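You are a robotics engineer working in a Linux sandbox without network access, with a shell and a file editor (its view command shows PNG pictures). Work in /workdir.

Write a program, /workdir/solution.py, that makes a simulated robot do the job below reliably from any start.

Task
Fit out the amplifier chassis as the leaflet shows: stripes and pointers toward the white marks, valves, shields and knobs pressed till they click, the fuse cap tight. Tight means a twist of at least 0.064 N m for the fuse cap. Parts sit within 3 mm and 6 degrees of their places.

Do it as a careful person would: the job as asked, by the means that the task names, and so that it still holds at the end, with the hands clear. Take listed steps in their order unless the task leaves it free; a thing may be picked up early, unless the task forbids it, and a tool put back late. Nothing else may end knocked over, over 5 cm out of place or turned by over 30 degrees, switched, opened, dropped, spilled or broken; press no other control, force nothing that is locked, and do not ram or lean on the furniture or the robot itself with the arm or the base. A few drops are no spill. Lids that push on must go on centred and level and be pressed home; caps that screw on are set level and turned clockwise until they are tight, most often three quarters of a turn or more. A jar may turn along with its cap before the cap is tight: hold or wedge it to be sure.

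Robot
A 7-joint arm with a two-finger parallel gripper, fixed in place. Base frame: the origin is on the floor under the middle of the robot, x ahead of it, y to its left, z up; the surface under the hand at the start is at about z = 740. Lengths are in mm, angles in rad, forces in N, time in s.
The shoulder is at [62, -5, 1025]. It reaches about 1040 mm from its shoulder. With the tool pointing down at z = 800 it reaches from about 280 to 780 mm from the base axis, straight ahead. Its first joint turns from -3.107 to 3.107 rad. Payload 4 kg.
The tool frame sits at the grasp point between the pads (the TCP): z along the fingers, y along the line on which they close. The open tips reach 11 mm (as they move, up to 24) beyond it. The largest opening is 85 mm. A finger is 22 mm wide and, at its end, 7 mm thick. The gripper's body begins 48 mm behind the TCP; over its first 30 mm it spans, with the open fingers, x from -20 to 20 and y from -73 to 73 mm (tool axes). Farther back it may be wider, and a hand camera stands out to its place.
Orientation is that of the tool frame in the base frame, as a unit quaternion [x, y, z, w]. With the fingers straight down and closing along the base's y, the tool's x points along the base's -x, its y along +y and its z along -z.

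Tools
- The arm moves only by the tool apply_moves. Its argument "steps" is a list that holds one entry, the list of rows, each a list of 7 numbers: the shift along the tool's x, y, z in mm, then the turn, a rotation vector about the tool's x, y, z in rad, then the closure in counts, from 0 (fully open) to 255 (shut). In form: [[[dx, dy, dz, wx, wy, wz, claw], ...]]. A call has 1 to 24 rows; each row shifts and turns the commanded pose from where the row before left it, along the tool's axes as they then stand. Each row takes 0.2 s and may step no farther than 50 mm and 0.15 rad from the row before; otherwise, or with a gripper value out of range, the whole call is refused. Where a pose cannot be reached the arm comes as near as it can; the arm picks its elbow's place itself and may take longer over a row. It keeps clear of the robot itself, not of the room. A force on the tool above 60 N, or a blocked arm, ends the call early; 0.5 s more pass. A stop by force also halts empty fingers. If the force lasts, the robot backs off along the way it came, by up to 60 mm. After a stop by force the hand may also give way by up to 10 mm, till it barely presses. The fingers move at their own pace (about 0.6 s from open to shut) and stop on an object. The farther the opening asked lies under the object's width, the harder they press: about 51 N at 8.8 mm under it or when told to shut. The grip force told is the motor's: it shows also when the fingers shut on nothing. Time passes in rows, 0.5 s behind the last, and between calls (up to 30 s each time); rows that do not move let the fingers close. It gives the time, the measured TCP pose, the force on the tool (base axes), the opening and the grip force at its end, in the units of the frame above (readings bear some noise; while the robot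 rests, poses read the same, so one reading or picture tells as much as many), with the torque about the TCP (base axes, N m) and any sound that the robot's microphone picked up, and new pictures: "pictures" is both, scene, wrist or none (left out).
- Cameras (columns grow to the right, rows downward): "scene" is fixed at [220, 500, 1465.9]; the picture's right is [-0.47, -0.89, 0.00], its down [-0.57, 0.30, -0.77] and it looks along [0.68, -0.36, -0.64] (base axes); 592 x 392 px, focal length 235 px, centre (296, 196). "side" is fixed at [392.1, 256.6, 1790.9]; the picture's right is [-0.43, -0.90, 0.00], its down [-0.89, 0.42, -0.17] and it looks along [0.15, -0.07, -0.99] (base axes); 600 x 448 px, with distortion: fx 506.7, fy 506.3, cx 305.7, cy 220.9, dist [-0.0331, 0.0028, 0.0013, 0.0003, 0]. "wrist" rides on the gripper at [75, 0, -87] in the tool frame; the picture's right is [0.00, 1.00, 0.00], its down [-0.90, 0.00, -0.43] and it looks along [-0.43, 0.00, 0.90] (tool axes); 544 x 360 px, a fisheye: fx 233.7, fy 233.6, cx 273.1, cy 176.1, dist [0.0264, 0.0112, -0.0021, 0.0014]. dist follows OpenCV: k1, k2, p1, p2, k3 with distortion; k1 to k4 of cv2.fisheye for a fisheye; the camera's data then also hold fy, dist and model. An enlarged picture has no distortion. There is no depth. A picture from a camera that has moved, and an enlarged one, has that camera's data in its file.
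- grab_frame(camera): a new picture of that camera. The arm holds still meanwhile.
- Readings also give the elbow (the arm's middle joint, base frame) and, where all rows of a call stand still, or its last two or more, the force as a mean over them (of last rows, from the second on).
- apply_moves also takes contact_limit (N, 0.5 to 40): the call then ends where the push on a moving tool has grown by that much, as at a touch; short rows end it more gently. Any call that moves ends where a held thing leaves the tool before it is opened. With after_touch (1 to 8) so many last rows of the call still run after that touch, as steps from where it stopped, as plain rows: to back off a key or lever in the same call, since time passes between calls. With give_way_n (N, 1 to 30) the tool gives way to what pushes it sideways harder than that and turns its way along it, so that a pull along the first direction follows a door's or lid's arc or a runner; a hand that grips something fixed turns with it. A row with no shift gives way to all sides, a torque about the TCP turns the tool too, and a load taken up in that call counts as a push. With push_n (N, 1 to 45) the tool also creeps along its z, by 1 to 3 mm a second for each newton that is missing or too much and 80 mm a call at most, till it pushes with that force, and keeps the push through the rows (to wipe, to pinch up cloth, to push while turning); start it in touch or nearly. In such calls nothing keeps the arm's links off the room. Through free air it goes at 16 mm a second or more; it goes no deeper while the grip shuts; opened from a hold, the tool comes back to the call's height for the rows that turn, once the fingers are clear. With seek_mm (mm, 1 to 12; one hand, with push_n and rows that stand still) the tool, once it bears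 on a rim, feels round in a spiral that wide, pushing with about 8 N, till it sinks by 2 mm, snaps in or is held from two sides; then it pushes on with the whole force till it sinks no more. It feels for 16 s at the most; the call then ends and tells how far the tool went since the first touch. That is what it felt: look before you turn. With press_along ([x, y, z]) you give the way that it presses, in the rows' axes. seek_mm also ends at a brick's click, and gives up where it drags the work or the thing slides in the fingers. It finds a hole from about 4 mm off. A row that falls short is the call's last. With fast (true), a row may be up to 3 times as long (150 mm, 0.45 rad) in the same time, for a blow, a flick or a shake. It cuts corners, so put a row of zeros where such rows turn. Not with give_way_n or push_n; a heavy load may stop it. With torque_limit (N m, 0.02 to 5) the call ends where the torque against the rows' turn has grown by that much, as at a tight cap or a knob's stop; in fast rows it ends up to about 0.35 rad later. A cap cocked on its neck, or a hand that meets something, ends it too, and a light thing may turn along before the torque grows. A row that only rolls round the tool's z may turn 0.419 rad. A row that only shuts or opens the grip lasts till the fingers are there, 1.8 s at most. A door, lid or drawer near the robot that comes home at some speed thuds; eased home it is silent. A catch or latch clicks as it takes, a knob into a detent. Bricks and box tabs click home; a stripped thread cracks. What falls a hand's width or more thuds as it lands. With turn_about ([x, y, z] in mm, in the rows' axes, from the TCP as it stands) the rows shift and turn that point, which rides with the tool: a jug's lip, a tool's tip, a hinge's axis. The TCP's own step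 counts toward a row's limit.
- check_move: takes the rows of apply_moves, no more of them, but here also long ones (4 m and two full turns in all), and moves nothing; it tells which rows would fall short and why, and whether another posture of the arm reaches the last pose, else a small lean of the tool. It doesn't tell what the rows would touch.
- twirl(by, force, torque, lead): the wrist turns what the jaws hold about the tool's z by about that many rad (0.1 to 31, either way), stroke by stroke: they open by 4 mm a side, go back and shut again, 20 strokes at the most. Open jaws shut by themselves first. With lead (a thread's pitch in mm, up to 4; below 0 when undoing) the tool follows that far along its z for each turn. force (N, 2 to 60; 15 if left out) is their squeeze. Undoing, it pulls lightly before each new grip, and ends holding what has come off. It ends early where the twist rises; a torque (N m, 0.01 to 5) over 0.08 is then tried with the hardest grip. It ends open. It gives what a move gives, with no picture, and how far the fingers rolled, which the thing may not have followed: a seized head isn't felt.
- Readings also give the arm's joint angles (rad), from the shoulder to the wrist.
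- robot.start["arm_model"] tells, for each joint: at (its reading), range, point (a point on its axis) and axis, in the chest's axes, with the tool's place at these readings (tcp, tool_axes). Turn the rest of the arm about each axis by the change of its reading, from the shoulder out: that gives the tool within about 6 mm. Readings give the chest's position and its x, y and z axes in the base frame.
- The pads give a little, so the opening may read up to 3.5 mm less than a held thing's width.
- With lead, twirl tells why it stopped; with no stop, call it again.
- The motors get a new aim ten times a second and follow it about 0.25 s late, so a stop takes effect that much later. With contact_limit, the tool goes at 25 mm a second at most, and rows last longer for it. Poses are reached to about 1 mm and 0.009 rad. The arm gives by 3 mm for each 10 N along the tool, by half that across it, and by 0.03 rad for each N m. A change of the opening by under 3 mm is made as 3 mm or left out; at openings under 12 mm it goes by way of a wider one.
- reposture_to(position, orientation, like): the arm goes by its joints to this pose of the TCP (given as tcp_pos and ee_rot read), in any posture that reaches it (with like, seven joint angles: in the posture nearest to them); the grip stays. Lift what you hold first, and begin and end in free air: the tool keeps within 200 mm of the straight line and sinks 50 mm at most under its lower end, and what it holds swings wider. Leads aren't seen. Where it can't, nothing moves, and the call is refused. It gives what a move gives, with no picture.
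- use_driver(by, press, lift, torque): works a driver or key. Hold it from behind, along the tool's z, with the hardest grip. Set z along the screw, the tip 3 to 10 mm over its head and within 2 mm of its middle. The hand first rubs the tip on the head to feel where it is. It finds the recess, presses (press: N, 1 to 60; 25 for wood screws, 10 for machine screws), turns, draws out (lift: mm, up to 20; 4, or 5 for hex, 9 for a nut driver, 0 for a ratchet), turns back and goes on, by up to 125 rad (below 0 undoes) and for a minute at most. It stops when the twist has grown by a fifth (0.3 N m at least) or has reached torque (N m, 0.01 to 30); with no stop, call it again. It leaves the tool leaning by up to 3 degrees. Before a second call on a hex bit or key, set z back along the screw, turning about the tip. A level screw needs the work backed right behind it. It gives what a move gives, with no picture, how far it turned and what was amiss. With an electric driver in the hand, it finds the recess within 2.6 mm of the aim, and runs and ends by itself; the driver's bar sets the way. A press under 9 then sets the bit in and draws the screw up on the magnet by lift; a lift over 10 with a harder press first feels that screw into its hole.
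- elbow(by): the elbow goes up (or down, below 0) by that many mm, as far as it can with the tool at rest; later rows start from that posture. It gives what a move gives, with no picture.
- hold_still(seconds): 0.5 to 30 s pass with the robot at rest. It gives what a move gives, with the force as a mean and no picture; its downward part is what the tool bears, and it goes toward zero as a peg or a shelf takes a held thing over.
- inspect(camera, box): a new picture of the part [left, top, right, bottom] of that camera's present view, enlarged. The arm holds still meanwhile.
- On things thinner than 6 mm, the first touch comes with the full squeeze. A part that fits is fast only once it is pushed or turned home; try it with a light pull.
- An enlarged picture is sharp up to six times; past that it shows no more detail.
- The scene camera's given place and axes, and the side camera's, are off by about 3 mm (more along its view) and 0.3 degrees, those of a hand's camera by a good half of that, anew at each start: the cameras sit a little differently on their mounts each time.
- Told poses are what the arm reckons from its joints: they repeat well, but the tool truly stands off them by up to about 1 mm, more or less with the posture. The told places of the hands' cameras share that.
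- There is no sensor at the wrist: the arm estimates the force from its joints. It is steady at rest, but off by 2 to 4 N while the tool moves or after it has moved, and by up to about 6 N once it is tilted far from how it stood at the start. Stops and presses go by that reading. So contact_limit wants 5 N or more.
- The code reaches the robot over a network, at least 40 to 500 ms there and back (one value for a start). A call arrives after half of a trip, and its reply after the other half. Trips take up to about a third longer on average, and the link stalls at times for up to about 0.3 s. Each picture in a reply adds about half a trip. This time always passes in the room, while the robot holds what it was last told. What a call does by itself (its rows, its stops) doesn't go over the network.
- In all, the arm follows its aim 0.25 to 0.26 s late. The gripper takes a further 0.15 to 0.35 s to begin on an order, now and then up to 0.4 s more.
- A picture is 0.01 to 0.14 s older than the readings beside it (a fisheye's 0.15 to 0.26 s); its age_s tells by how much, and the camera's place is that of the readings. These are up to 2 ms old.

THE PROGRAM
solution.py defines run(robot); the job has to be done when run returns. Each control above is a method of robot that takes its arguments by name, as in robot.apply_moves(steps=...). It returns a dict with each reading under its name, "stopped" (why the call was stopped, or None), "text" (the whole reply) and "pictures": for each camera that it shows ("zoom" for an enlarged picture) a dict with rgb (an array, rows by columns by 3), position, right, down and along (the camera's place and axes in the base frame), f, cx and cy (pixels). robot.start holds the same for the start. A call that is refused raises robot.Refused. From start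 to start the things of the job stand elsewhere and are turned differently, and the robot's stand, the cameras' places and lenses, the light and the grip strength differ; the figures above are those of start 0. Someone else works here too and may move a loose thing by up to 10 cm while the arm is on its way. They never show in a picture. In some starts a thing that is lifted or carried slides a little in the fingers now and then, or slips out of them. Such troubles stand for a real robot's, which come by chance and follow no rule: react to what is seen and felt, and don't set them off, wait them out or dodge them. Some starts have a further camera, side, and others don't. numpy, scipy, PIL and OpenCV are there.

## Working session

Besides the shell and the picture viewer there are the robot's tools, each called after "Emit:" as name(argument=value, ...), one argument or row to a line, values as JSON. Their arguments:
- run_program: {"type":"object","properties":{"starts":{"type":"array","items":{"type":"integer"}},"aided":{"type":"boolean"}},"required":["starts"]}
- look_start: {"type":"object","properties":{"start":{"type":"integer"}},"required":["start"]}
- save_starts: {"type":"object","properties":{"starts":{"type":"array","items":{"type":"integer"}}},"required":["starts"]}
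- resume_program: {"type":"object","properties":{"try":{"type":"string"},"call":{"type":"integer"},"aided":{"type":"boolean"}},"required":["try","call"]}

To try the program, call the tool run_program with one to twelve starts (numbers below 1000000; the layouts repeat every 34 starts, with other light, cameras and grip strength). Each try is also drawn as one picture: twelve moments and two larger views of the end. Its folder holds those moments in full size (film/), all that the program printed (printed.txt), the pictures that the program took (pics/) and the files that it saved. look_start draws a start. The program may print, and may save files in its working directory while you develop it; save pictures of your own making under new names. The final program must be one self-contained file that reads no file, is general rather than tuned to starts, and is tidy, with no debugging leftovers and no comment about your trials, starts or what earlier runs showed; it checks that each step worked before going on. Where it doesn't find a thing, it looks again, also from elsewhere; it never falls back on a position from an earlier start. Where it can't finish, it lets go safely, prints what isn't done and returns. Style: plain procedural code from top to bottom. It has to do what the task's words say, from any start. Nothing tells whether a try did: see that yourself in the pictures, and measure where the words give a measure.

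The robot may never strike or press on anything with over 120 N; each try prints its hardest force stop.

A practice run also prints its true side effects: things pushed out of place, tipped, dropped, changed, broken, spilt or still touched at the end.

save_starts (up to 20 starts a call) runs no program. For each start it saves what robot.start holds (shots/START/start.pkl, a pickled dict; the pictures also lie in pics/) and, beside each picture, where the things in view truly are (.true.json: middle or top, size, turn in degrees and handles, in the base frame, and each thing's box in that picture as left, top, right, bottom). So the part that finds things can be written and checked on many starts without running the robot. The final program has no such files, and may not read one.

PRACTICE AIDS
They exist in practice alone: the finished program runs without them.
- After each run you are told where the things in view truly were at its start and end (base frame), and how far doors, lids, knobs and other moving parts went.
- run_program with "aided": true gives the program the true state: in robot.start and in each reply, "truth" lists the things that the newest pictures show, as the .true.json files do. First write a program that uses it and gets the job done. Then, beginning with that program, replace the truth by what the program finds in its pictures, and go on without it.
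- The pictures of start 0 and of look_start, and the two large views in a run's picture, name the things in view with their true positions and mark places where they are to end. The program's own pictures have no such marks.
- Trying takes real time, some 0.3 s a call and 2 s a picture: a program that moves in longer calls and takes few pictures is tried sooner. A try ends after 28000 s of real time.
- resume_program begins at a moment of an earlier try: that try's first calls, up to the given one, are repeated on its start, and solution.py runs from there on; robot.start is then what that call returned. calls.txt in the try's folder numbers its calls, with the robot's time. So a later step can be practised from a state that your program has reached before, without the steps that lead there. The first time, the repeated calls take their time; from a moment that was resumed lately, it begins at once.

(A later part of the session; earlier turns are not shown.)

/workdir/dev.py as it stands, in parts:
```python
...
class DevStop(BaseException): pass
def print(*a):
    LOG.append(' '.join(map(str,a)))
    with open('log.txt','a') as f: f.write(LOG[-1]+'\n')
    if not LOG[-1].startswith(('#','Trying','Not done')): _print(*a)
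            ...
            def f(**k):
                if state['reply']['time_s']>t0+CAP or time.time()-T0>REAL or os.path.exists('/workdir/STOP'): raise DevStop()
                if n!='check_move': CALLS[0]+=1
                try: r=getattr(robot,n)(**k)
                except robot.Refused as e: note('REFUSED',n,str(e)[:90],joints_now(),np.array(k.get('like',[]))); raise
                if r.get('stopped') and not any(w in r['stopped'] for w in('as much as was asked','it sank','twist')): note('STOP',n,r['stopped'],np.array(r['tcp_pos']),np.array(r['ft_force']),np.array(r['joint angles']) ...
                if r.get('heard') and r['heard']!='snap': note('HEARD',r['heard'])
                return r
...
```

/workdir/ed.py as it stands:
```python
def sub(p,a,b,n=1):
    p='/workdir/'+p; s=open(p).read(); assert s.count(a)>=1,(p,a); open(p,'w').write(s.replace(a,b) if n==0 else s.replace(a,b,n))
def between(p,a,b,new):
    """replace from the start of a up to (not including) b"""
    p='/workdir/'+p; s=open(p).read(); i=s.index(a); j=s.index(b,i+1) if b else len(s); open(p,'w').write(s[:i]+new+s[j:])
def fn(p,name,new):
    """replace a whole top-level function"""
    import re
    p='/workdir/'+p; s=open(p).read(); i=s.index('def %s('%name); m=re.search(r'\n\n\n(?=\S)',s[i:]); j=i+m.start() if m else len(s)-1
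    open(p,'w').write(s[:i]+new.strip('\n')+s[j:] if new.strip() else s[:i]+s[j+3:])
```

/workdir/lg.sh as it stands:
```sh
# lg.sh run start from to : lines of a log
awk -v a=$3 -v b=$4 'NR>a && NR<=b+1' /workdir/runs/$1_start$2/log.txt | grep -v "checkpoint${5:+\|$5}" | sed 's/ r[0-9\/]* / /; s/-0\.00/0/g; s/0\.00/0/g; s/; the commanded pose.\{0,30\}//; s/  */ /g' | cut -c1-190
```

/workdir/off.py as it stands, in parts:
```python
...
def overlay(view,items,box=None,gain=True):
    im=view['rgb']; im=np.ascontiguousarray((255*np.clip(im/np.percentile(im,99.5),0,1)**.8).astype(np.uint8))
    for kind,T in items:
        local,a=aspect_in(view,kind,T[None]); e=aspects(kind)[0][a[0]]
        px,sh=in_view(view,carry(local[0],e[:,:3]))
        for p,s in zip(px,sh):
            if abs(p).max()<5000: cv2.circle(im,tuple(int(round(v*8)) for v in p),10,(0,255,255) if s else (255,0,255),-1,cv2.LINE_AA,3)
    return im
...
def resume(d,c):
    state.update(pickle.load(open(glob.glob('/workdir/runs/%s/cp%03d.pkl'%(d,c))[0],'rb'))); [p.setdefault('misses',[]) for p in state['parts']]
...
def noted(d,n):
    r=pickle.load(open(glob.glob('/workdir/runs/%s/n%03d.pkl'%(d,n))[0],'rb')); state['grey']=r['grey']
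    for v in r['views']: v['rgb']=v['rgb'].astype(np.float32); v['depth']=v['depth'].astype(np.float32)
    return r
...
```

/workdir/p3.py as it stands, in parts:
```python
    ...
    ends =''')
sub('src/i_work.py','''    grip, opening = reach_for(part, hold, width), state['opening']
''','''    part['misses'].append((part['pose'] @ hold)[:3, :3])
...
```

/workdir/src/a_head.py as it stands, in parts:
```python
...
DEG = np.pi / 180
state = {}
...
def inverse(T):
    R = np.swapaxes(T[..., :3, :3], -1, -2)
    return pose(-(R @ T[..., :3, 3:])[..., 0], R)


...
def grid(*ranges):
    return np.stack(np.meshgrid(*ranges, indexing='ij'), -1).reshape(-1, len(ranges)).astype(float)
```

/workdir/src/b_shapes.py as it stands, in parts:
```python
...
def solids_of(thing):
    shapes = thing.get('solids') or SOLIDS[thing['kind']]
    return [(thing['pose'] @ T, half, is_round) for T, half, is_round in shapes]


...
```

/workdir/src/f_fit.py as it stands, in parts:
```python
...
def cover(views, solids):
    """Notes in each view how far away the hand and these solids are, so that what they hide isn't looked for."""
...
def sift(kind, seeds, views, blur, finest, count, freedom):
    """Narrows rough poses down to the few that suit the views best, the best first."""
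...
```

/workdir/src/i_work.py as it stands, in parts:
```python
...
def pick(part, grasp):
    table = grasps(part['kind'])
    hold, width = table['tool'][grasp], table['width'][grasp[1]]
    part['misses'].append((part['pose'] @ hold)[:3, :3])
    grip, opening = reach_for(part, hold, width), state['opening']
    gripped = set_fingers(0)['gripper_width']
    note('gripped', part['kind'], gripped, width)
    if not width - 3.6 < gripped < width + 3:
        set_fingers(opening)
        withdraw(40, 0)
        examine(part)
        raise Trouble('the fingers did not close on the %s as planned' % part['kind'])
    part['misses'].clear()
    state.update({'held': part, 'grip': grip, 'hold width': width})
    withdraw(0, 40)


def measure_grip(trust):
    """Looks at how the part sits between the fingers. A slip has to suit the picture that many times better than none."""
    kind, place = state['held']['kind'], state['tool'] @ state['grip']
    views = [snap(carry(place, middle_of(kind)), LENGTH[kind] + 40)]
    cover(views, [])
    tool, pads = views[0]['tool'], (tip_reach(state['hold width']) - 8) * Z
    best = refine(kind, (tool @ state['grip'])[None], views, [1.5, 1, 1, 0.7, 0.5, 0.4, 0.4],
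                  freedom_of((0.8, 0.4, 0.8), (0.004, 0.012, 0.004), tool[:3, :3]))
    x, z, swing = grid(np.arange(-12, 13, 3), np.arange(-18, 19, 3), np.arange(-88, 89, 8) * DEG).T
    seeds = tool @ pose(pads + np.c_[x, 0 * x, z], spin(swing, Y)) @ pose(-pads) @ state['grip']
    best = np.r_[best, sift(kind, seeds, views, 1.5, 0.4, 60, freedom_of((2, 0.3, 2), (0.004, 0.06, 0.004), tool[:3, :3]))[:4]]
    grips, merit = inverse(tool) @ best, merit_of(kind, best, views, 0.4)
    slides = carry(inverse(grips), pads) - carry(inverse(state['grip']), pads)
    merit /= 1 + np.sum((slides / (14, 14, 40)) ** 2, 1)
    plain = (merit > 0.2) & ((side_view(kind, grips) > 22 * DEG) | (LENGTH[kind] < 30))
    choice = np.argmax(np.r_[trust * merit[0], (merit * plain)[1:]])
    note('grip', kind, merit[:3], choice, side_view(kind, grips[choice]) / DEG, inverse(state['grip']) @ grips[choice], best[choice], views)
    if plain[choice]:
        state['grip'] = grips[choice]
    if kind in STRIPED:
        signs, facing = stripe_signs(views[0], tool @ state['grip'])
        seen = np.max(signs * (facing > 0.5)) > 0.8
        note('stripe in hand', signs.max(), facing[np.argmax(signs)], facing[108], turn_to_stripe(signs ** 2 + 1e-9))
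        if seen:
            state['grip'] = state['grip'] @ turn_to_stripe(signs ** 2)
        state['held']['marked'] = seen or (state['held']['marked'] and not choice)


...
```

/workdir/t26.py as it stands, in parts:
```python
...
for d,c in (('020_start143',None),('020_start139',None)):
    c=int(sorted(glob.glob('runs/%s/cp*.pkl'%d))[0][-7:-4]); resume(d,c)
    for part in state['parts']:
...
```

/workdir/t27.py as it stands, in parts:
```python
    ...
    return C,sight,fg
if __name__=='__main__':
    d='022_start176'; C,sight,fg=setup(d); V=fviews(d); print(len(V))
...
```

```bash
cd /workdir; grep -h twirl runs/02[23]_*/log.txt | cut -c1-120 | sed 's/ r[0-9\/]* / /' | head -20; for s in 227 208; do n=$(grep -n "plan fuse" runs/023_start$s/log.txt | head -1 | cut -d: -f1); echo == $s; sh lg.sh 023 $s $((n-1)) $((n+32)) 'refit\|sweep' | cut -c1-170; done
```

```text
#275 c681 t1411 twirl 12.25 the twist at the wrist rose to the torque asked for None
#272 c711 t1370 twirl 12.69 the twist at the wrist rose to the torque asked for None
#357 c894 t1841 twirl 12.25 the twist at the wrist rose to the torque asked for None
#326 c809 t1534 twirl 12.36 the twist at the wrist rose to the torque asked for None
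#261 c655 t1219 twirl 12.25 the twist at the wrist rose to the torque asked for None
#221 c600 t1153 twirl 11.90 the twist at the wrist rose to the torque asked for None
#241 c623 t1425 twirl 12.46 the twist at the wrist rose to the torque asked for None
#253 c663 t1326 twirl 12.25 the twist at the wrist rose to the torque asked for None
#297 c793 t1736 twirl 12.23 the twist at the wrist rose to the torque asked for None
#271 c690 t1421 twirl 12.15 the twist at the wrist rose to the torque asked for None
#237 c589 t1191 twirl 12.25 the twist at the wrist rose to the torque asked for None
#276 c734 t1785 twirl 11.90 the twist at the wrist rose to the torque asked for None
#243 c626 t1319 twirl 12.13 the twist at the wrist rose to the torque asked for None
== 227
#196 c528 t1073 plan fuse 1.19 3,35 <-0.7 0.7 50.6 z(0.18 -0.18 -0.97) yaw135.0> 143,-35
#197 c532 t1080 still there fuse 0.47 0.48 <719.7 302.5 747.2 z(0.02 -0.03 1.00) yaw2.5>
#198 c538 t1087 gripped fuse 6.40 6.30
#199 c540 t1088 REFUSED reposture_to it found no way there; nothing moved [ 0.51 1.16 -0.04 0.58 0.26 1.33 1.82] [ 0.38 1. -0.02 0.84 0.07 1.14 -0.42]
#200 c544 t1104 grip fuse [0.39 0.22 0.3 ] 0 41.91 <0.5 0.1 -0.1 z(0 0 1.00) yaw0.0> <707.8 205.2 838.3 z(0 0 1.00) yaw83.4>
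#201 c545 t1104 chassis [0.37] [0.17] [-0.34 0.24 -0.01] <657.3 66.9 786.5 z(0 0 1.00) yaw83.3>
#202 c549 t1109 poised [ 0.17 -0.11 16.86]
#203 c550 t1111 touched 1.06 [0.44 0.38]
#204 c552 t1112 grip fuse [0.08 0.23 0.27] 3 29.36 <5.8 -6.0 6.6 z(-0.19 0.19 0.96) yaw1.1> <715.2 210.4 796.1 z(-0.22 -0.17 0.96) yaw84.6>
#205 c552 t1112 height False <6.2 -6.3 7.5 z(-0.19 0.19 0.96) yaw1.3>
#206 c554 t1114 grip fuse [0.31 0.3 0.31] 0 29.29 <-0.1 -0.0 -0.1 z(0 0 1.00) yaw0.0> <714.3 210.2 835.6 z(-0.21 -0.17 0.96) yaw84.6>
#207 c555 t1114 chassis [0.35] [0.17] [-0.12 0.21 0.01] <657.4 67.1 786.5 z(0 0 1.00) yaw83.3>
#208 c559 t1118 poised [ 1.48 1.08 25.3 ]
#209 c560 t1120 touched 24.46 [5.04 4.02]
#210 c561 t1124 sought 1.26 stopped in row 1: it sank and bears again, or is held from two sides
#211 c565 t1128 grip fuse [0.13 0.27 0.3 ] 2 25.24 <-6.9 6.7 -8.0 z(0.01 -0.01 1.00) yaw0.0> <697.2 197.4 781.4 z(0.01 0.01 1.00) yaw83.5>
#212 c565 t1128 height False <-9.0 10.2 -7.5 z(0.01 -0.01 1.00) yaw0.2>
#213 c567 t1130 grip fuse [0.28 0.27 0.29] 0 25.33 <0.1 -0.1 0.2 z(0 0 1.00) yaw-0.0> <697.4 197.5 832.2 z(0.01 0.01 1.00) yaw83.5>
#214 c568 t1130 chassis [0.45] [0.28] [ 0.02 -0.12 -0.05] <657.7 67.2 786.4 z(0 0 1.00) yaw83.3>
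#215 c572 t1135 poised [-1.26 0.13 15.85]
#216 c573 t1137 touched 3.98 [1.25 0.07]
#217 c574 t1138 lean 12 [-1.6 -0.4 -6.8] [-1.8, -1.0, 7.3] 
#218 c576 t1140 grip fuse [0.26 0.34 0.36] 0 25.47 <0.1 -0.1 0.2 z(0 0 1.00) yaw-0.0> <708.4 205.4 785.8 z(0.01 0 1.00) yaw83.5>
#219 c576 t1140 height False <-0.1 0.6 -2.9 z(0 -0.01 1.00) yaw0.2>
#221 c588 t1159 examine fuse 0.21 <705.2 207.4 812.3 z(-0.40 -0.49 -0.78) yaw168.0>
#222 c588 t1159 sits <1.8 4.0 23.7 z(-0.53 0.35 -0.77) yaw84.6>
Trying again: the fuse does not sit right.
#225 c589 t1161 push [ 27.69 109.55 0.06] <681.2 173.3 814.4 z(-0.12 0.21 -0.97) yaw-13.3>
#226 c600 t1211 pushed None [ 26.79 110.6 0.47]
== 208
#194 c523 t974 plan fuse 1.19 0,35 <0.0 1.0 50.6 z(0 -0.26 -0.97) yaw90.0> 143,-35
#195 c528 t982 still there fuse 0.46 0.28 <530.6 5.8 747.4 z(-0.03 0 1.00) yaw-103.6>
#196 c534 t989 gripped fuse 6.40 6.30
#197 c538 t997 grip fuse [0.25 0.27 0.26] 0 42.15 <0.2 0.5 -0.8 z(0 0 1.00) yaw-0.0> <697.7 184.2 837.8 z(0 0 1.00) yaw4.8>
#198 c539 t997 chassis [0.4] [0.28] [-0.01 0.07 -0.08] <552.1 206.1 786.5 z(0 0 1.00) yaw4.9>
#199 c543 t1002 poised [ 0.48 -0.89 16.73]
#200 c544 t1004 touched 2.23 [ 0.66 -0.81]
#201 c546 t1005 grip fuse [0.11 0.42 0.2 ] 0 42.06 <-0.0 0.1 -0.1 z(0 0 1.00) yaw0.0> <697.5 183.0 791.1 z(0 0 1.00) yaw5.1>
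#202 c546 t1005 height False <0.6 -0.9 2.2 z(0 0 1.00) yaw0.3>
#204 c559 t1027 examine fuse 0.21 <694.7 187.3 785.6 z(0.07 -0.14 0.99) yaw-2.7>
#205 c559 t1027 sits <-2.5 4.2 -3.1 z(0.06 -0.14 0.99) yaw-7.6>
Trying again: the fuse does not sit right.
#208 c560 t1029 plan fuse 0.50 3,32 <-4.2 4.2 49.6 z(0.18 -0.18 -0.97) yaw135.0> 143,-35
#209 c564 t1038 still there fuse 0.22 0.53 <694.5 187.2 786.0 z(0.07 -0.14 0.99) yaw-2.6>
#210 c570 t1045 gripped fuse 6.40 6.30
#211 c573 t1048 grip fuse [0.06 0.21 0.31] 0 43.81 <-0.2 -0.3 0.0 z(0 0 1.00) yaw-0.0> <696.8 183.4 838.5 z(0 0 1.00) yaw5.1>
#212 c574 t1048 chassis [0.35] [0.15] [-0.46 0.01 -0.11] <551.6 206.0 786.5 z(0 0 1.00) yaw4.9>
#213 c578 t1052 poised [ 0.09 0.34 18.67]
#214 c579 t1054 touched 18.66 [-0.24 0.38]
#215 c580 t1055 lean 12 [-0.2 0.1 0. ] [-0.6, -0.8, 9.1] 
#216 c581 t1056 lean 20 [-0.2 0.2 -0.1] [-0.4, -1.2, 13.5] 
#217 c583 t1057 grip fuse [0.12 0.35 0.32] 0 43.89 <-0.1 -0.4 0.1 z(0 0 1.00) yaw-0.0> <695.5 182.6 807.6 z(0 0.01 1.00) yaw5.1>
#218 c583 t1057 height False <-1.2 -0.1 18.8 z(0 0 1.00) yaw0.2>
#219 c585 t1059 grip fuse [0.16 0.31 0.32] 0 44.13 <0.3 -0.7 0.5 z(0 0 1.00) yaw-0.0> <696.4 182.4 848.2 z(0 0 1.00) yaw5.1>
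#220 c586 t1059 chassis [0.35] [0.15] [-0.43 -0.13 -0.12] <551.7 205.8 786.5 z(0 0 1.00) yaw4.9>
#221 c590 t1064 poised [ 0.17 1.73 18.63]
#222 c591 t1065 touched 18.53 [-0.03 1.53]
#223 c592 t1072 sought 10.21 stopped in row 1: it sank and bears again, or is held from two sides
#224 c595 t1075 lean 12 [ 0.1 0.1 -0.2] [-0.6, -4.3, 10.8] 
#225 c596 t1076 lean 20 [ 0.3 -0. -0.5] [0.7, -4.1, 15.3] 
#226 c598 t1077 grip fuse [0.05 0.33 0.37] 0 43.89 <0.0 -0.4 0.2 z(0 0 1.00) yaw-0.0> <693.5 186.0 798.3 z(0 0 1.00) yaw4.8>
#227 c598 t1077 height False <-3.2 3.7 9.5 z(0 0 1.00) yaw-0.1>
```

```bash
cd /workdir; export OMP_NUM_THREADS=1 OPENBLAS_NUM_THREADS=1; cat nsheet.py; grep -h "examine fuse\|sits" runs/02[23]_*/log.txt | grep -A1 "examine fuse" | grep -B1 sits | grep -v "^--" | cut -d' ' -f1,5- | cut -c1-70 | paste - - ; python3 nsheet.py 4 023_227:200,204,218,197 023_208:197,201,211,217 023_208:204
```

```text
import sys,glob,cv2,numpy as np
# nsheet.py cols run_start:n,n,n ...
cols=int(sys.argv[1]); T=[]
for a in sys.argv[2:]:
    d,ns=a.split(':'); d=glob.glob('/workdir/runs/'+d.replace('_','_start'))[0]
    for n in ns.split(','):
        im=cv2.imread('%s/n%03d.jpg'%(d,int(n)))
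        for k in range(im.shape[1]//400):
            t=im[:,400*k:400*k+400].copy(); cv2.putText(t,n,(4,20),0,.6,(0,0,255),2); T.append(t)
while len(T)%cols: T.append(T[0]*0)
cv2.imwrite('/workdir/tmp/v.png',np.vstack([np.hstack(T[i:i+cols]) for i in range(0,len(T),cols)]))
#232 examine fuse 0.42 <466.5 310.9 785.2 z(-0.00 0.02 1.00) yaw139.2>	#233 sits <-0.5 0.5 -3.0 z(0.02 -0.01 1.00) yaw0.1>
#43 examine fuse 0.36 <268.0 -552.5 748.1 z(-0.03 -0.00 1.00) yaw4.3>	#191 sits <-0.3 1.1 0.5 z(0.00 -0.01 1.00) yaw136.9>
#243 examine fuse 0.41 <372.8 -509.8 785.1 z(0.02 -0.01 1.00) yaw-132.	#244 sits <-0.9 -0.4 -3.6 z(-0.01 0.03 1.00) yaw2.4>
#306 examine fuse 0.33 <567.8 102.9 785.3 z(0.03 -0.09 1.00) yaw167.9>	#307 sits <1.8 -1.7 -3.0 z(-0.05 0.08 1.00) yaw0.0>
#300 examine fuse 0.32 <495.9 320.3 785.2 z(-0.01 -0.02 1.00) yaw127.5	#301 sits <0.0 -0.4 -1.3 z(-0.01 0.02 1.00) yaw-0.8>
#41 examine fuse 0.42 <531.8 -52.3 747.5 z(-0.02 -0.01 1.00) yaw-84.1>	#179 sits <0.5 0.5 -0.1 z(-0.00 -0.01 1.00) yaw103.8>
#235 examine fuse 0.33 <575.8 51.8 785.2 z(-0.01 -0.00 1.00) yaw-85.0>	#236 sits <0.3 0.3 -3.1 z(0.00 -0.01 1.00) yaw5.0>
#203 examine fuse 0.40 <535.0 34.0 786.2 z(0.01 0.02 1.00) yaw-95.2>	#204 sits <1.1 0.6 -1.9 z(-0.03 0.01 1.00) yaw-2.2>
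#44 examine fuse 0.49 <529.8 -52.7 747.5 z(-0.01 0.01 1.00) yaw3.4>	#181 sits <-0.2 0.2 0.5 z(-0.00 -0.00 1.00) yaw13.3>
#223 examine fuse 0.28 <684.5 128.8 785.4 z(-0.02 0.07 1.00) yaw-11.3>	#224 sits <1.1 -1.6 -2.8 z(-0.03 0.06 1.00) yaw-1.8>
#227 examine fuse 0.40 <565.9 -157.8 785.2 z(0.01 0.02 1.00) yaw-87.7>	#228 sits <1.4 -0.7 -3.1 z(-0.02 0.01 1.00) yaw1.9>
#278 examine fuse 0.30 <616.6 44.5 785.2 z(0.02 0.08 1.00) yaw-90.8>	#279 sits <2.4 -0.9 -2.8 z(-0.08 0.01 1.00) yaw0.9>
#244 examine fuse 0.30 <674.3 199.0 785.3 z(0.00 -0.03 1.00) yaw92.9>	#245 sits <0.5 -0.1 -2.9 z(-0.03 -0.00 1.00) yaw2.8>
#204 examine fuse 0.21 <694.7 187.3 785.6 z(0.07 -0.14 0.99) yaw-2.7>	#205 sits <-2.5 4.2 -3.1 z(0.06 -0.14 0.99) yaw-7.6>
#207 examine fuse 0.24 <625.4 -575.1 786.9 z(0.03 0.04 1.00) yaw-25.6>	#208 sits <-1.4 -1.8 -2.0 z(0.01 0.05 1.00) yaw-3.2>
#210 examine fuse 0.37 <444.8 -331.8 785.9 z(0.03 -0.02 1.00) yaw133.3	#211 sits <1.3 -0.0 -2.7 z(-0.03 -0.01 1.00) yaw1.4>
#257 examine fuse 0.32 <674.3 198.3 785.6 z(0.04 -0.03 1.00) yaw90.0>	#258 sits <0.9 1.1 -2.7 z(-0.03 -0.04 1.00) yaw0.0>
#221 examine fuse 0.21 <705.2 207.4 812.3 z(-0.40 -0.49 -0.78) yaw168.	#222 sits <1.8 4.0 23.7 z(-0.53 0.35 -0.77) yaw84.6>
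#204 examine fuse 0.41 <591.3 -71.7 785.6 z(0.00 0.02 1.00) yaw-86.7>	#205 sits <0.8 -0.2 -2.5 z(-0.02 0.00 1.00) yaw2.8>
```

View /workdir/tmp/v.png

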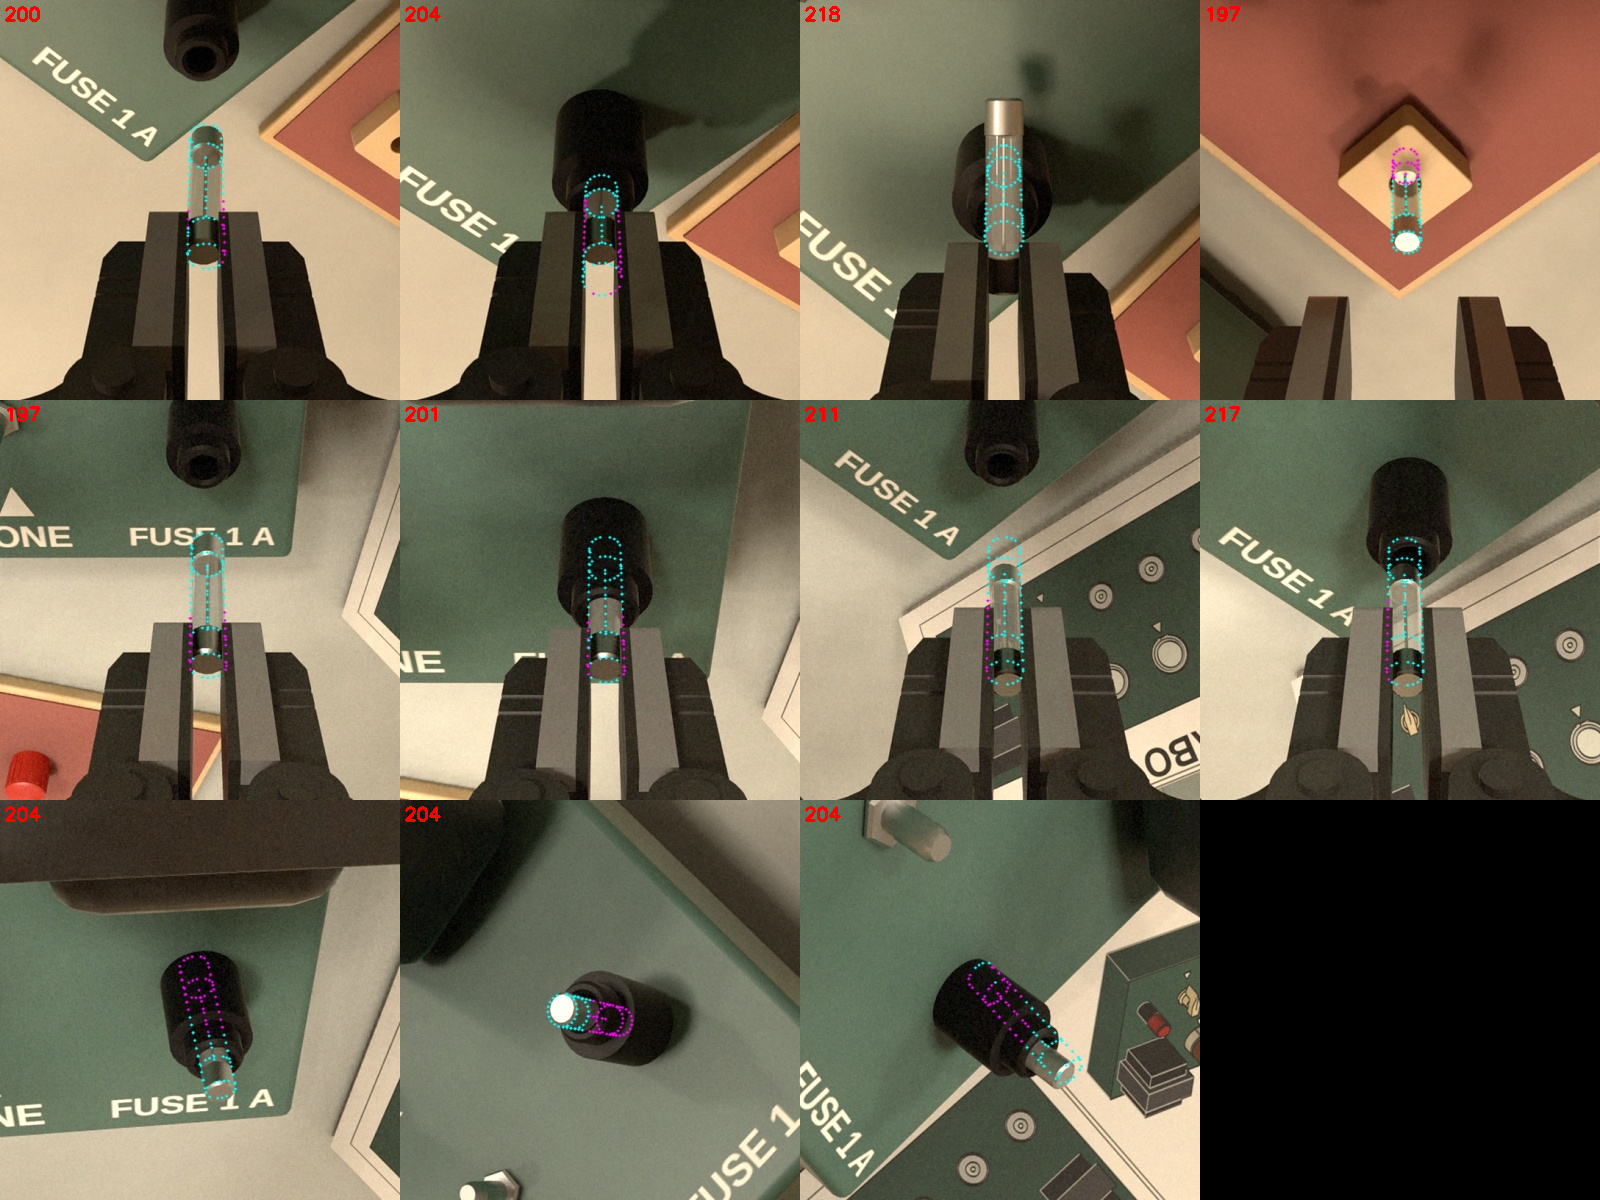

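```bash
cd /workdir; grep "fuse" runs/023_start227/log.txt | sed -n '13,60p' | grep -v candidate | sed 's/ r[0-9\/]* / /; s/-0\.00/0/g' | cut -c1-130 | uniq | head -24; echo; grep "fuse\|STOP\|push" runs/023_start208/log.txt | sed -n '17,100p' | grep -v candidate | sed 's/ r[0-9\/]* / /; s/-0\.00/0/g' | cut -c1-150 | head -48
```

```text
Trying again: the fuse does not sit right.
#231 c625 t1258 examine fuse 0.37 <700.5 213.4 788.0 z(0.83 0.56 -0.02) yaw123.9>
Trying again: the hand cannot get at the fuse.
#237 c645 t1321 examine fuse 0.13 <706.7 301.5 771.9 z(0.82 -0.28 -0.51) yaw177.0>
#239 c655 t1340 examine fuse 0.38 <700.5 213.8 788.3 z(0.83 0.55 -0.02) yaw123.8>
Trying again: the hand cannot get at the fuse.
#245 c675 t1402 examine fuse 0.13 <730.1 313.7 752.8 z(-0.29 -0.69 0.67) yaw7.0>
#247 c685 t1420 examine fuse 0.39 <700.3 213.9 788.5 z(0.83 0.56 -0.02) yaw-64.2>
Trying again: the hand cannot get at the fuse.
#253 c704 t1478 examine fuse 0.36 <699.5 214.8 789.2 z(0.84 0.54 -0.03) yaw144.0>
Trying again: the hand cannot get at the fuse.
#259 c727 t1539 examine fuse 0.13 <706.9 300.8 772.3 z(0.82 -0.28 -0.51) yaw-178.7>
#261 c741 t1565 examine fuse 0.15 <746.4 186.3 789.4 z(0.15 0.98 -0.10) yaw171.0>
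#263 c750 t1589 examine fuse 0.40 <700.1 214.1 789.3 z(0.83 0.56 -0.02) yaw127.2>
#270 c787 t1670 examine fuse 0.53 <673.5 262.0 742.3 z(0.95 -0.32 0.00) yaw71.6>
#277 c823 t1753 examine fuse 0.10 <730.7 311.7 753.6 z(-0.44 -0.58 0.68) yaw-6.5>
#279 c835 t1784 examine fuse 0.47 <662.0 258.1 742.2 z(0.94 -0.33 0.00) yaw70.9>
#286 c863 t1849 examine fuse 0.13 <719.5 288.5 778.1 z(-0.26 0.69 -0.67) yaw-178.3>
#288 c874 t1874 examine fuse 0.35 <657.5 256.7 742.5 z(0.93 -0.38 -0.01) yaw-114.0>
#295 c906 t1952 examine fuse 0.49 <683.6 242.1 741.5 z(-0.93 0.38 0.01) yaw62.8>
Trying again: the hand cannot get at the fuse.
#301 c928 t2004 examine fuse 0.41 <653.8 254.5 742.3 z(0.92 -0.38 -0.04) yaw89.7>
Trying again: the hand cannot get at the fuse.
#307 c948 t2058 examine fuse 0.13 <719.4 288.9 778.2 z(-0.27 0.69 -0.67) yaw-178.9>

#228 c600 t1079 grip fuse [0.04 0.17 0.34] 0 43.96 <0.4 -0.3 0.4 z(0 0.00 1.00) yaw-0.0> <693.1 186.5 837.6 z(0 0.00 1.00) yaw4.9>
#233 c611 t1098 grip fuse [0.04 0.24 0.27] 4 25.21 <12.4 -11.8 1.0 z(-0.27 0.27 0.93) yaw2.2> <714.8 170.0 785.6 z(-0.29 0.24 0.93) yaw7.1>
Trying again: the fuse would not go into its seat.
#236 c626 t1132 examine fuse 0.29 <388.5 431.2 740.2 z(0.14 -0.39 0.91) yaw3.1>
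#238 c627 t1134 plan fuse 0.95 0,29 <0.0 9.5 48.6 z(0.00 -0.26 -0.97) yaw90.0> 143,-35
#239 c631 t1141 still there fuse 0.06 0.88 <389.4 431.3 740.1 z(0.14 -0.39 0.91) yaw3.1>
#240 c638 t1154 still there fuse 0.16 1.66 <389.6 431.1 738.9 z(0.13 -0.39 0.91) yaw3.1>
#241 c647 t1168 examine fuse 0.30 <390.3 432.4 739.1 z(-0.17 -0.64 0.75) yaw-1.8>
Trying again: the fuse is no longer where it was.
#244 c648 t1170 plan fuse 0.58 4,83 <-7.8 4.5 50.3 z(0.61 -0.35 -0.71) yaw150.0> 143,-35
#245 c654 t1185 still there fuse 0.07 0.74 <390.6 432.9 739.5 z(-0.17 -0.64 0.75) yaw-1.8>
#246 c660 t1192 gripped fuse 0.00 6.30
#247 c670 t1210 examine fuse 0.19 <383.1 409.7 760.6 z(0.22 0.71 -0.66) yaw179.1>
Trying again: the fingers did not close on the fuse as planned.
#252 c687 t1249 examine fuse 0.59 <391.7 431.2 742.2 z(-0.99 -0.14 0.01) yaw-76.3>
#253 c687 t1249 push [  2.39 -27.9    0.01] <374.1 449.0 765.5 z(0 0 -1.00) yaw-85.1>
#254 c696 t1269 pushed None [  3.15 -27.79   1.23]
#258 c716 t1308 examine fuse 0.53 <394.8 408.8 742.4 z(-1.00 -0.10 0.02) yaw-76.1>
#259 c716 t1308 push [26.33  9.53  0.02] <351.0 397.2 765.9 z(0.00 0 -1.00) yaw19.9>
#260 c724 t1326 pushed None [25.94 10.08  0.05]
#264 c743 t1367 examine fuse 0.58 <419.4 415.6 742.4 z(-1.00 0 0.00) yaw-90.0>
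#265 c743 t1367 push [24.86 12.89  0.02] <382.2 404.7 765.6 z(0.00 0.00 -1.00) yaw117.4>
#266 c752 t1392 pushed None [25.19 12.6  -0.27]
#270 c770 t1429 examine fuse 0.45 <439.9 418.4 742.3 z(-0.94 0.34 0.01) yaw-99.0>
#271 c770 t1429 push [ 4.91 27.57 -0.  ] <421.3 403.8 765.6 z(0.00 0 -1.00) yaw79.9>
#272 c779 t1450 pushed None [ 4.56 27.52 -0.34]
#276 c802 t1503 examine fuse 0.62 <444.6 443.3 742.3 z(-0.98 0.17 0.00) yaw-100.1>
#277 c802 t1503 push [-16.02  22.96  -0.02] <441.1 428.5 765.6 z(0.00 0 -1.00) yaw34.9>
#278 c811 t1521 pushed None [-14.2   22.82   0.63]
#282 c830 t1564 examine fuse 0.54 <406.5 474.0 742.6 z(1.00 0.06 0.00) yaw-86.2>
#283 c830 t1564 push [18.03 21.42  0.01] <408.7 458.6 765.8 z(0.00 0.00 -1.00) yaw139.9>
#284 c840 t1590 pushed None [18.12 21.86 -0.46]
#289 c866 t1644 examine fuse 0.51 <440.0 507.5 740.9 z(-1.00 0.04 0.01) yaw-90.5>
Trying again: the hand cannot get at the fuse.
#294 c885 t1701 examine fuse 0.48 <439.5 508.1 741.2 z(-1.00 0.04 0.01) yaw-92.5>
Trying again: the hand cannot get at the fuse.
#299 c906 t1756 examine fuse 0.64 <440.0 507.6 741.3 z(-1.00 0.04 0.01) yaw-92.4>
Trying again: the hand cannot get at the fuse.
#304 c924 t1812 examine fuse 0.55 <441.0 507.7 742.1 z(-1.00 0.04 0.00) yaw-92.5>
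#305 c924 t1812 push [-18.03 -21.42  -0.01] <438.5 524.4 765.3 z(0 0 -1.00) yaw-40.1>
#306 c932 t1833 pushed None [-18.39 -21.99  -0.26]
#310 c954 t1874 examine fuse 0.60 <434.0 478.4 741.7 z(-0.98 0.21 0.00) yaw-102.0>
#311 c954 t1874 push [22.96 16.02  0.01] <400.9 469.6 765.0 z(0.00 0.00 -1.00) yaw124.9>
#312 c963 t1892 pushed None [23.28 16.14  0.05]
#316 c983 t1934 examine fuse 0.58 <449.6 499.7 742.6 z(-0.89 0.46 0) yaw-117.3>
#317 c983 t1934 plan fuse -5.39 0,125 <0.0 24.7 27.3 z(0.00 -0.97 -0.26) yaw90.0> None
#318 c988 t1956 still there fuse 0.14 0.40 <449.3 499.4 742.7 z(-0.89 0.46 0) yaw-117.5>
#319 c994 t1963 gripped fuse 6.00 6.30
```

```bash
cd /workdir; export OMP_NUM_THREADS=1 OPENBLAS_NUM_THREADS=1; grep -n "'fuse'" -A1 src/b_views.py; sed -n 1,60p src/b_views.py | grep -v "^$" | head -60; sed -n 140,178p src/b_views.py; python3 nsheet.py 5 023_208:211,219,228,233 023_227:206,213 022_171:221 023_214:$(grep "grip fuse" runs/023_start214/log.txt | head -1 | cut -d' ' -f1 | tr -d '#') 023_208:$(grep "grip fuse" runs/023_start208/log.txt | tail -2 | cut -d' ' -f1 | tr -d '#' | paste -sd,)
```

```text
101:    'fuse': [lathe((3.15, 0), (3.15, 32)), line((0, 0, 6), (0, 0, 26))] + [ring(3.15, z) for z in (0, 6, 26, 32)],
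102-    'cap': [lathe((9.15, 0), (9.15, 17)), ring(8.9, 0), ring(6.5, 0), ring(9.1, 17.4)],
--
124:    'fuse': [band('steel', [3.15], (3, 16, 29)), band('steel', [1.5], [32], 1)],
125-    'cap': [band('red', [9.5], (3, 8, 14)), band('red', (3, 7), [18], 1), band('bore', (2, 4.5), [0], -1)],
# ---------------------------------------------------------------- the things' edges and colours
def line(a, b, gap=1.0):
    """Samples of a straight edge: place, direction, surface normal (zero at a crease or mark) and length."""
    a, b = np.array(a, float), np.array(b, float)
    length = np.linalg.norm(b - a)
    n = int(np.ceil(length / gap))
    return np.c_[a + (np.arange(n)[:, None] + 0.5) / n * (b - a), np.tile([*unit(b - a), 0, 0, 0, length / n], (n, 1))]
def loop(corners, z, gap=1.0):
    return np.vstack([line((*a, z), (*b, z), gap) for a, b in zip(corners, corners[1:] + corners[:1])])
def oblong(x, y, z, gap=4.0, at=(0, 0)):
    return loop([(at[0] + i * x, at[1] + j * y) for i, j in ((-1, -1), (1, -1), (1, 1), (-1, 1))], z, gap)
def ring(radius, z, x=0, y=0):
    n = int(np.clip(radius * 6, 20, 60))
    out = heading(np.arange(n) * 2 * np.pi / n)
    return np.c_[radius * out + (x, y, z), np.cross(Z, out), 0 * out, np.full(n, 2 * np.pi * radius / n)]
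def lathe(*profile, x=0, y=0):
    """Samples of a turned surface; those on its silhouette count as edges."""
    samples = []
    for (r0, z0), (r1, z1) in zip(profile, profile[1:]):
        for out in heading(np.arange(72) * 5 * DEG):
            side = line(r0 * out + (x, y, z0), r1 * out + (x, y, z1), 2.0)
            side[:, 6:9] = np.cross(np.cross(Z, out), side[0, 3:6])
            samples.append(side)
    slopes = [np.arctan2(r0 - r1, z1 - z0) for (r0, z0), (r1, z1) in zip(profile, profile[1:])]
    for (r, z), before, after in zip(profile[1:], slopes, slopes[1:]):
        for slope in np.arange(before + 2.5 * DEG, after, 5 * DEG):
            crease = ring(r, z, x, y)
            crease[:, 6:9] = np.cos(slope) * np.cross(crease[:, 3:6], Z) + np.sin(slope) * Z
            samples.append(crease)
    return np.vstack(samples)
def on_sheet(samples):
    """Samples laid out on the leaflet's page, as the page leans."""
    samples = np.vstack(samples)
    samples[:, :3], samples[:, 3:6] = carry(SHEET, samples[:, :3]), carry(SHEET, samples[:, 3:6])
    return samples
def pins(radius, z):
    return np.vstack([line(radius * out, radius * out + z * Z) for out in heading(np.arange(7) * 2 * np.pi / 7)])
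def triangle(x, apex, base):
    return loop([(x, apex), (x - 5.15, base), (x + 5.15, base)], 0)
def patch(tint, xs, ys, z):
    """Samples of a flat coloured area: place, normal and tint."""
                    np.linspace(-1, 1, 600)])


def middle_of(kind):
    return carry(SHEET, [0, 150, 0]) if kind == 'leaflet' else np.array([0, 0, LENGTH.get(kind, 0) / 2])


def aspects(kind):
    """For each way of looking at a thing: evenly spread samples of the edges and of the colours that show."""
    if kind not in state['aspects']:
        edges, colours, tables = np.vstack(EDGES[kind]), np.vstack(COLOURS[kind]), ([], [])
        far, count = (250, 96) if kind in LENGTH else (450, 400)
        for way in AROUND:
            rays = unit(middle_of(kind) + far * way - edges[:, :3])
            weight = edges[:, 9] * np.linalg.norm(np.cross(edges[:, 3:6], rays), axis=1)
            weight *= abs(np.sum(edges[:, 6:9] * rays, 1)) <= 2.5 * DEG * abs(np.sum(np.cross(edges[:, 6:9], edges[:, 3:6]) * rays, 1))
            shown = np.flatnonzero(weight)
            weight[shown] *= np.isinf(first_hit(edges[shown, :3], rays[shown], OPAQUE[kind], 0.4))
            tables[0].append(edges[spread(weight, count), :6])
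            rays = np.tile(way, (len(colours), 1))
            weight = np.maximum(colours[:, 3:6] @ way - 0.2, 0) * np.isinf(first_hit(colours[:, :3], rays, OPAQUE[kind], 0.4))
            tables[1].append(colours[spread(weight, count // 4)][:, [0, 1, 2, 6]])
        state['aspects'][kind] = [np.array(table, np.float32) for table in tables]
    return state['aspects'][kind]


def spread(weight, count):
    total = np.cumsum(weight + 1e-9)
    return np.searchsorted(total, (np.arange(count) + 0.5) / count * total[-1])


LENGTH = dict(rectifier=103, power=88, preamp=61, shield=65, fuse=32, cap=18, knob=20)
OPAQUE = dict(SOLIDS,
              rectifier=[drum(8.5, 0, 10), drum(15.7, 10.5, 32.5), drum(14, 34, 80), drum(10, 80, 98)],
              power=[drum(8.5, 0, 10), drum(15.7, 11, 32.4), drum(14.3, 32, 77), drum(10, 77, 85)],
              preamp=[drum(5.9, 0, 42), drum(9, 16.7, 17.8), drum(9, 42.5, 43.6), drum(6, 44, 57)],
              fuse=[drum(3.15, 0, 6), drum(3.15, 26, 32)], cap=[drum(9.1, 0, 17.4)], shield=[drum(13.3, 0, 64.6)],
              chassis=[block(-168, 168, -83, 83, -DECK, -2)] + SOLIDS['chassis'][1:3],
              rack=[block(-66, 66, -104, 104, 0, 6), block(-60, 60, -95, 95, 0, 19.5)], board=SOLIDS['board'][1:], leaflet=[], fingers=[])
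```

View /workdir/tmp/v.png

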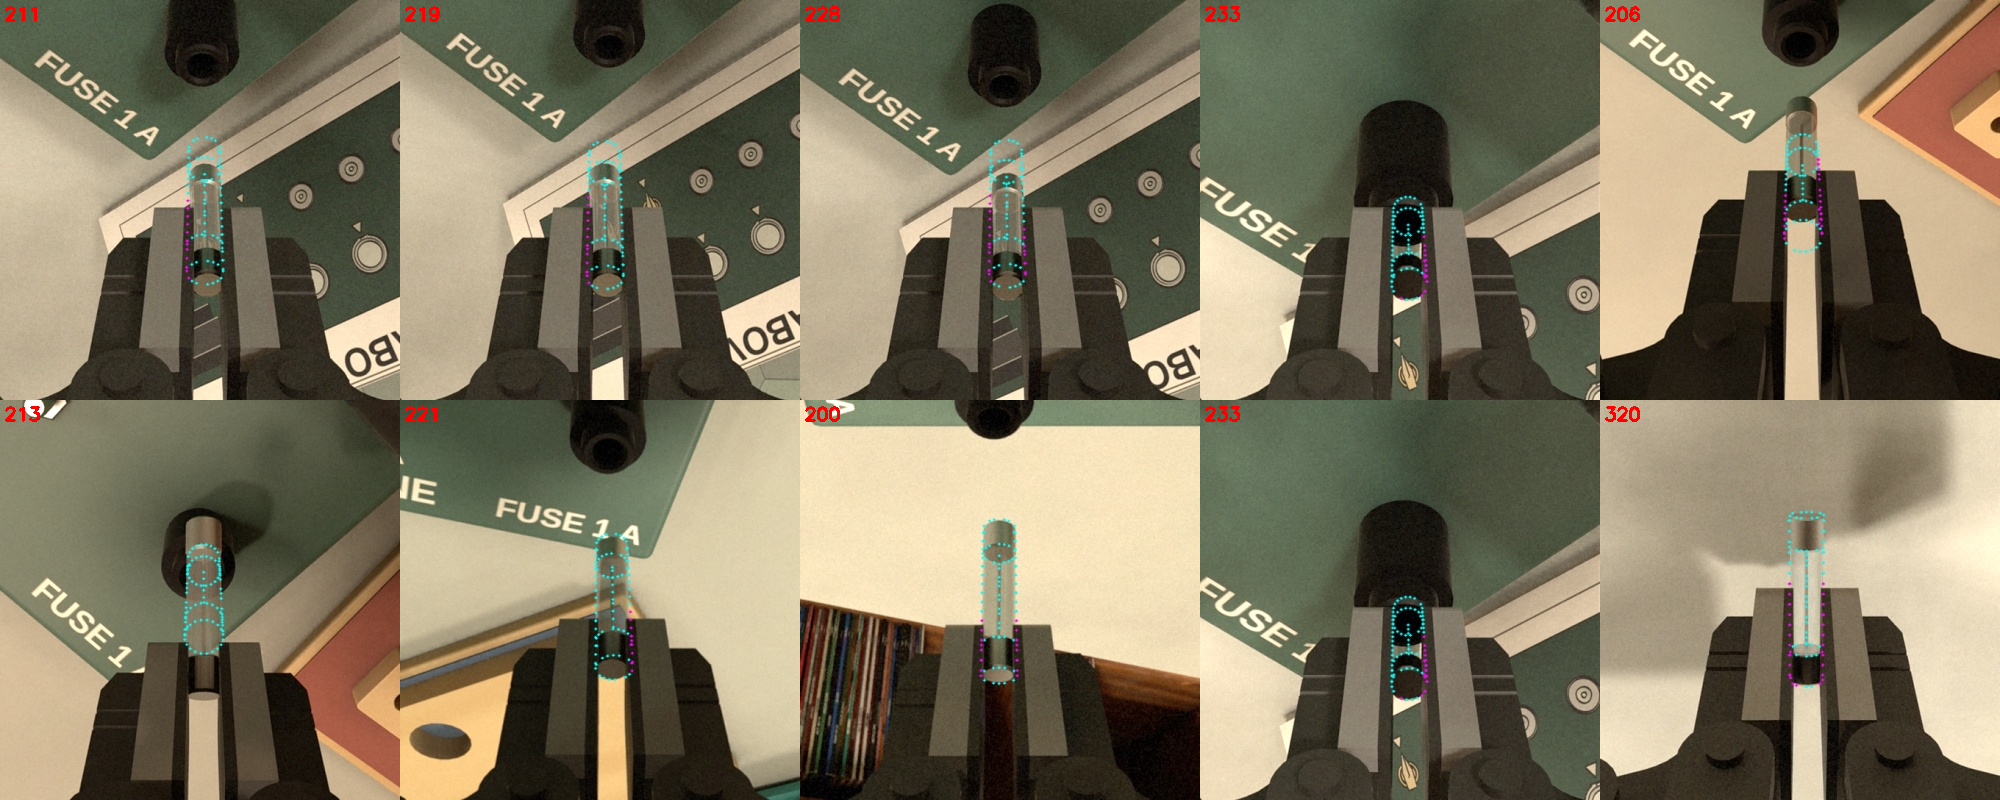

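```bash
cd /workdir; export OMP_NUM_THREADS=1 OPENBLAS_NUM_THREADS=1; python3 - <<'E'
exec(open('ed.py').read())
sub('src/i_work.py',"""    cover(views, [])
    tool, pads""","""    cover(views, solids_of(state['chassis']))
    tool, pads""")
sub('src/i_work.py',"""    x, z, swing = grid(np.arange(-12, 13, 3), np.arange(-18, 19, 3), np.arange(-88, 89, 8) * DEG).T
""","""    pitch = 1.2 if kind == 'fuse' else 3
    x, z, swing = grid(np.arange(-12, 12.1, pitch), np.arange(-18, 18.1, pitch), np.arange(-88, 89, 2 + 2 * pitch) * DEG).T
""")
sub('src/i_work.py',"sift(kind, seeds, views, 1.5, 0.4, 60,","sift(kind, seeds, views, pitch / 2, 0.4, 60,")
E
cat > t32.py <<'E'
exec(open('off.py').read())
import re
def grip_notes(kind,runs):
    for d in sorted(glob.glob('runs/'+runs)):
        for l in open(d+'/log.txt'):
            m=re.match(r'#(\d+) c(\d+) .* grip %s '%kind,l)
            if m: yield d[5:],int(m[1]),int(m[2])
def note(tag,*a):
    global last
    if tag=='grip': last=a
def redo(d,n,c,kind,trust=1.4):
    global snap
    cs=[int(f.split('cp')[-1][:-4]) for f in glob.glob('runs/%s/cp*.pkl'%d)]; resume(d,max(x for x in cs if x<=c))
    r=noted(d,n); v=r['views'][0]; snap=lambda *a: v
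    state.update({'held':dict(kind=kind,marked=True),'grip':r['grip'],'hold width':v['width'],'tool':v['tool']})
    t=time.time(); measure_grip(trust); off=inverse(r['grip'])@state['grip']
    print(d[-3:],n,last[1],last[2],'side %.0f'%last[3],off[:3,3],'tilt %.0f'%(np.arccos(min(off[2,2],1))/DEG),'%.1fs'%(time.time()-t))
    im=cv2.resize(overlay(v,[(kind,v['tool']@state['grip'])])[60:-60,150:-150],(150,260),interpolation=cv2.INTER_AREA)[:,:,::-1].copy()
    cv2.putText(im,'%s:%d'%(d[-3:],n),(2,14),0,.45,(0,0,255),1); return im
if __name__=='__main__':
    T=[redo(*x,'fuse') for x in list(grip_notes('fuse','023_*'))+list(grip_notes('fuse','022_*'))[::2]]
    while len(T)%12: T.append(T[0]*0)
    cv2.imwrite('tmp/v.png',np.vstack([np.hstack(T[i:i+12]) for i in range(0,len(T),12)]))
E
python3 t32.py
```

```text
204 271 [0.37 0.31 0.31] 0 side 42 [ 0.15 -0.02 -0.15] tilt 0 0.8s
204 275 [0.22 0.39 0.4 ] 0 side 42 [ 0.07 -0.02  0.01] tilt 0 0.5s
207 237 [0.39 0.29 0.29] 0 side 42 [-0.44 -0.65  0.17] tilt 0 0.5s
207 241 [0.27 0.4  0.46] 0 side 42 [ 0.03  0.11 -0.19] tilt 0 0.5s
208 197 [0.29 0.31 0.26] 0 side 42 [ 0.18  0.54 -0.78] tilt 0 0.5s
208 201 [0.2  0.33 0.32] 0 side 42 [0. 0. 0.] tilt 0 0.5s
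208 211 [0.06 0.34 0.21] 0 side 44 [0. 0. 0.] tilt 0 0.5s
208 217 [0.12 0.37 0.38] 0 side 44 [0. 0. 0.] tilt 0 0.5s
208 219 [0.16 0.15 0.32] 0 side 44 [0. 0. 0.] tilt 0 0.5s
208 226 [0.05 0.18 0.17] 0 side 44 [0. 0. 0.] tilt 0 0.5s
208 228 [0.04 0.3  0.3 ] 0 side 44 [0. 0. 0.] tilt 0 0.5s
208 233 [0.1  0.28 0.25] 0 side 44 [0. 0. 0.] tilt 0 0.5s
208 320 [0.38 0.21 0.26] 0 side 76 [-0.02 -0.26 -0.49] tilt 0 0.5s
214 200 [0.48 0.37 0.46] 0 side 56 [0.61 0.12 0.34] tilt 0 0.5s
214 204 [0.05 0.24 0.21] 4 side 32 [20.96 -0.09  6.1 ] tilt 30 0.5s
216 203 [0.29 0.2  0.2 ] 0 side 42 [-0.12  0.26 -0.48] tilt 0 0.5s
216 207 [0.05 0.14 0.34] 0 side 42 [0. 0. 0.] tilt 0 0.5s
222 250 [0.33 0.3  0.31] 0 side 42 [-0.36  0.23 -0.66] tilt 0 0.5s
222 254 [0.25 0.46 0.45] 0 side 42 [-0.03  0.23 -0.3 ] tilt 0 0.5s
227 200 [0.39 0.22 0.22] 0 side 42 [ 0.54  0.06 -0.1 ] tilt 0 0.5s
227 204 [0.18 0.29 0.3 ] 4 side 32 [ 4.27 -4.22  6.84] tilt 13 0.5s
227 206 [0.31 0.36 0.36] 0 side 29 [-0.14 -0.04 -0.07] tilt 0 0.5s
227 211 [0.08 0.46 0.35] 1 side 65 [-14.85  14.51   2.96] tilt 41 0.5s
227 213 [0.28 0.29 0.3 ] 0 side 25 [ 0.12 -0.1   0.16] tilt 0 0.6s
227 218 [0.36 0.39 0.38] 0 side 26 [ 0.24 -0.2   0.18] tilt 0 0.5s
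231 197 [0.41 0.36 0.36] 0 side 43 [ 0.28 -0.06 -0.14] tilt 0 0.5s
231 201 [0.14 0.47 0.43] 0 side 42 [0. 0. 0.] tilt 0 0.5s
171 221 [0.22 0.19 0.2 ] 0 side 43 [ 0.7  -0.75  0.73] tilt 0 0.5s
172 236 [0.32 0.29 0.3 ] 0 side 42 [ 0.03 -0.14  0.04] tilt 0 0.5s
175 299 [0.35 0.24 0.32] 0 side 42 [ 0.2  -0.22 -0.16] tilt 0 0.5s
176 293 [0.12 0.15 0.18] 0 side 42 [0. 0. 0.] tilt 0 0.5s
179 228 [0.43 0.4  0.37] 0 side 43 [ 0.08 -0.97  0.54] tilt 0 0.5s
181 196 [0.39 0.4  0.38] 0 side 42 [-0.46  0.65 -0.69] tilt 0 0.5s
183 216 [0.3  0.28 0.28] 0 side 42 [ 0.47  0.21 -0.16] tilt 0 0.5s
184 220 [0.25 0.34 0.3 ] 0 side 42 [ 0.43 -0.37  0.09] tilt 0 0.5s
```

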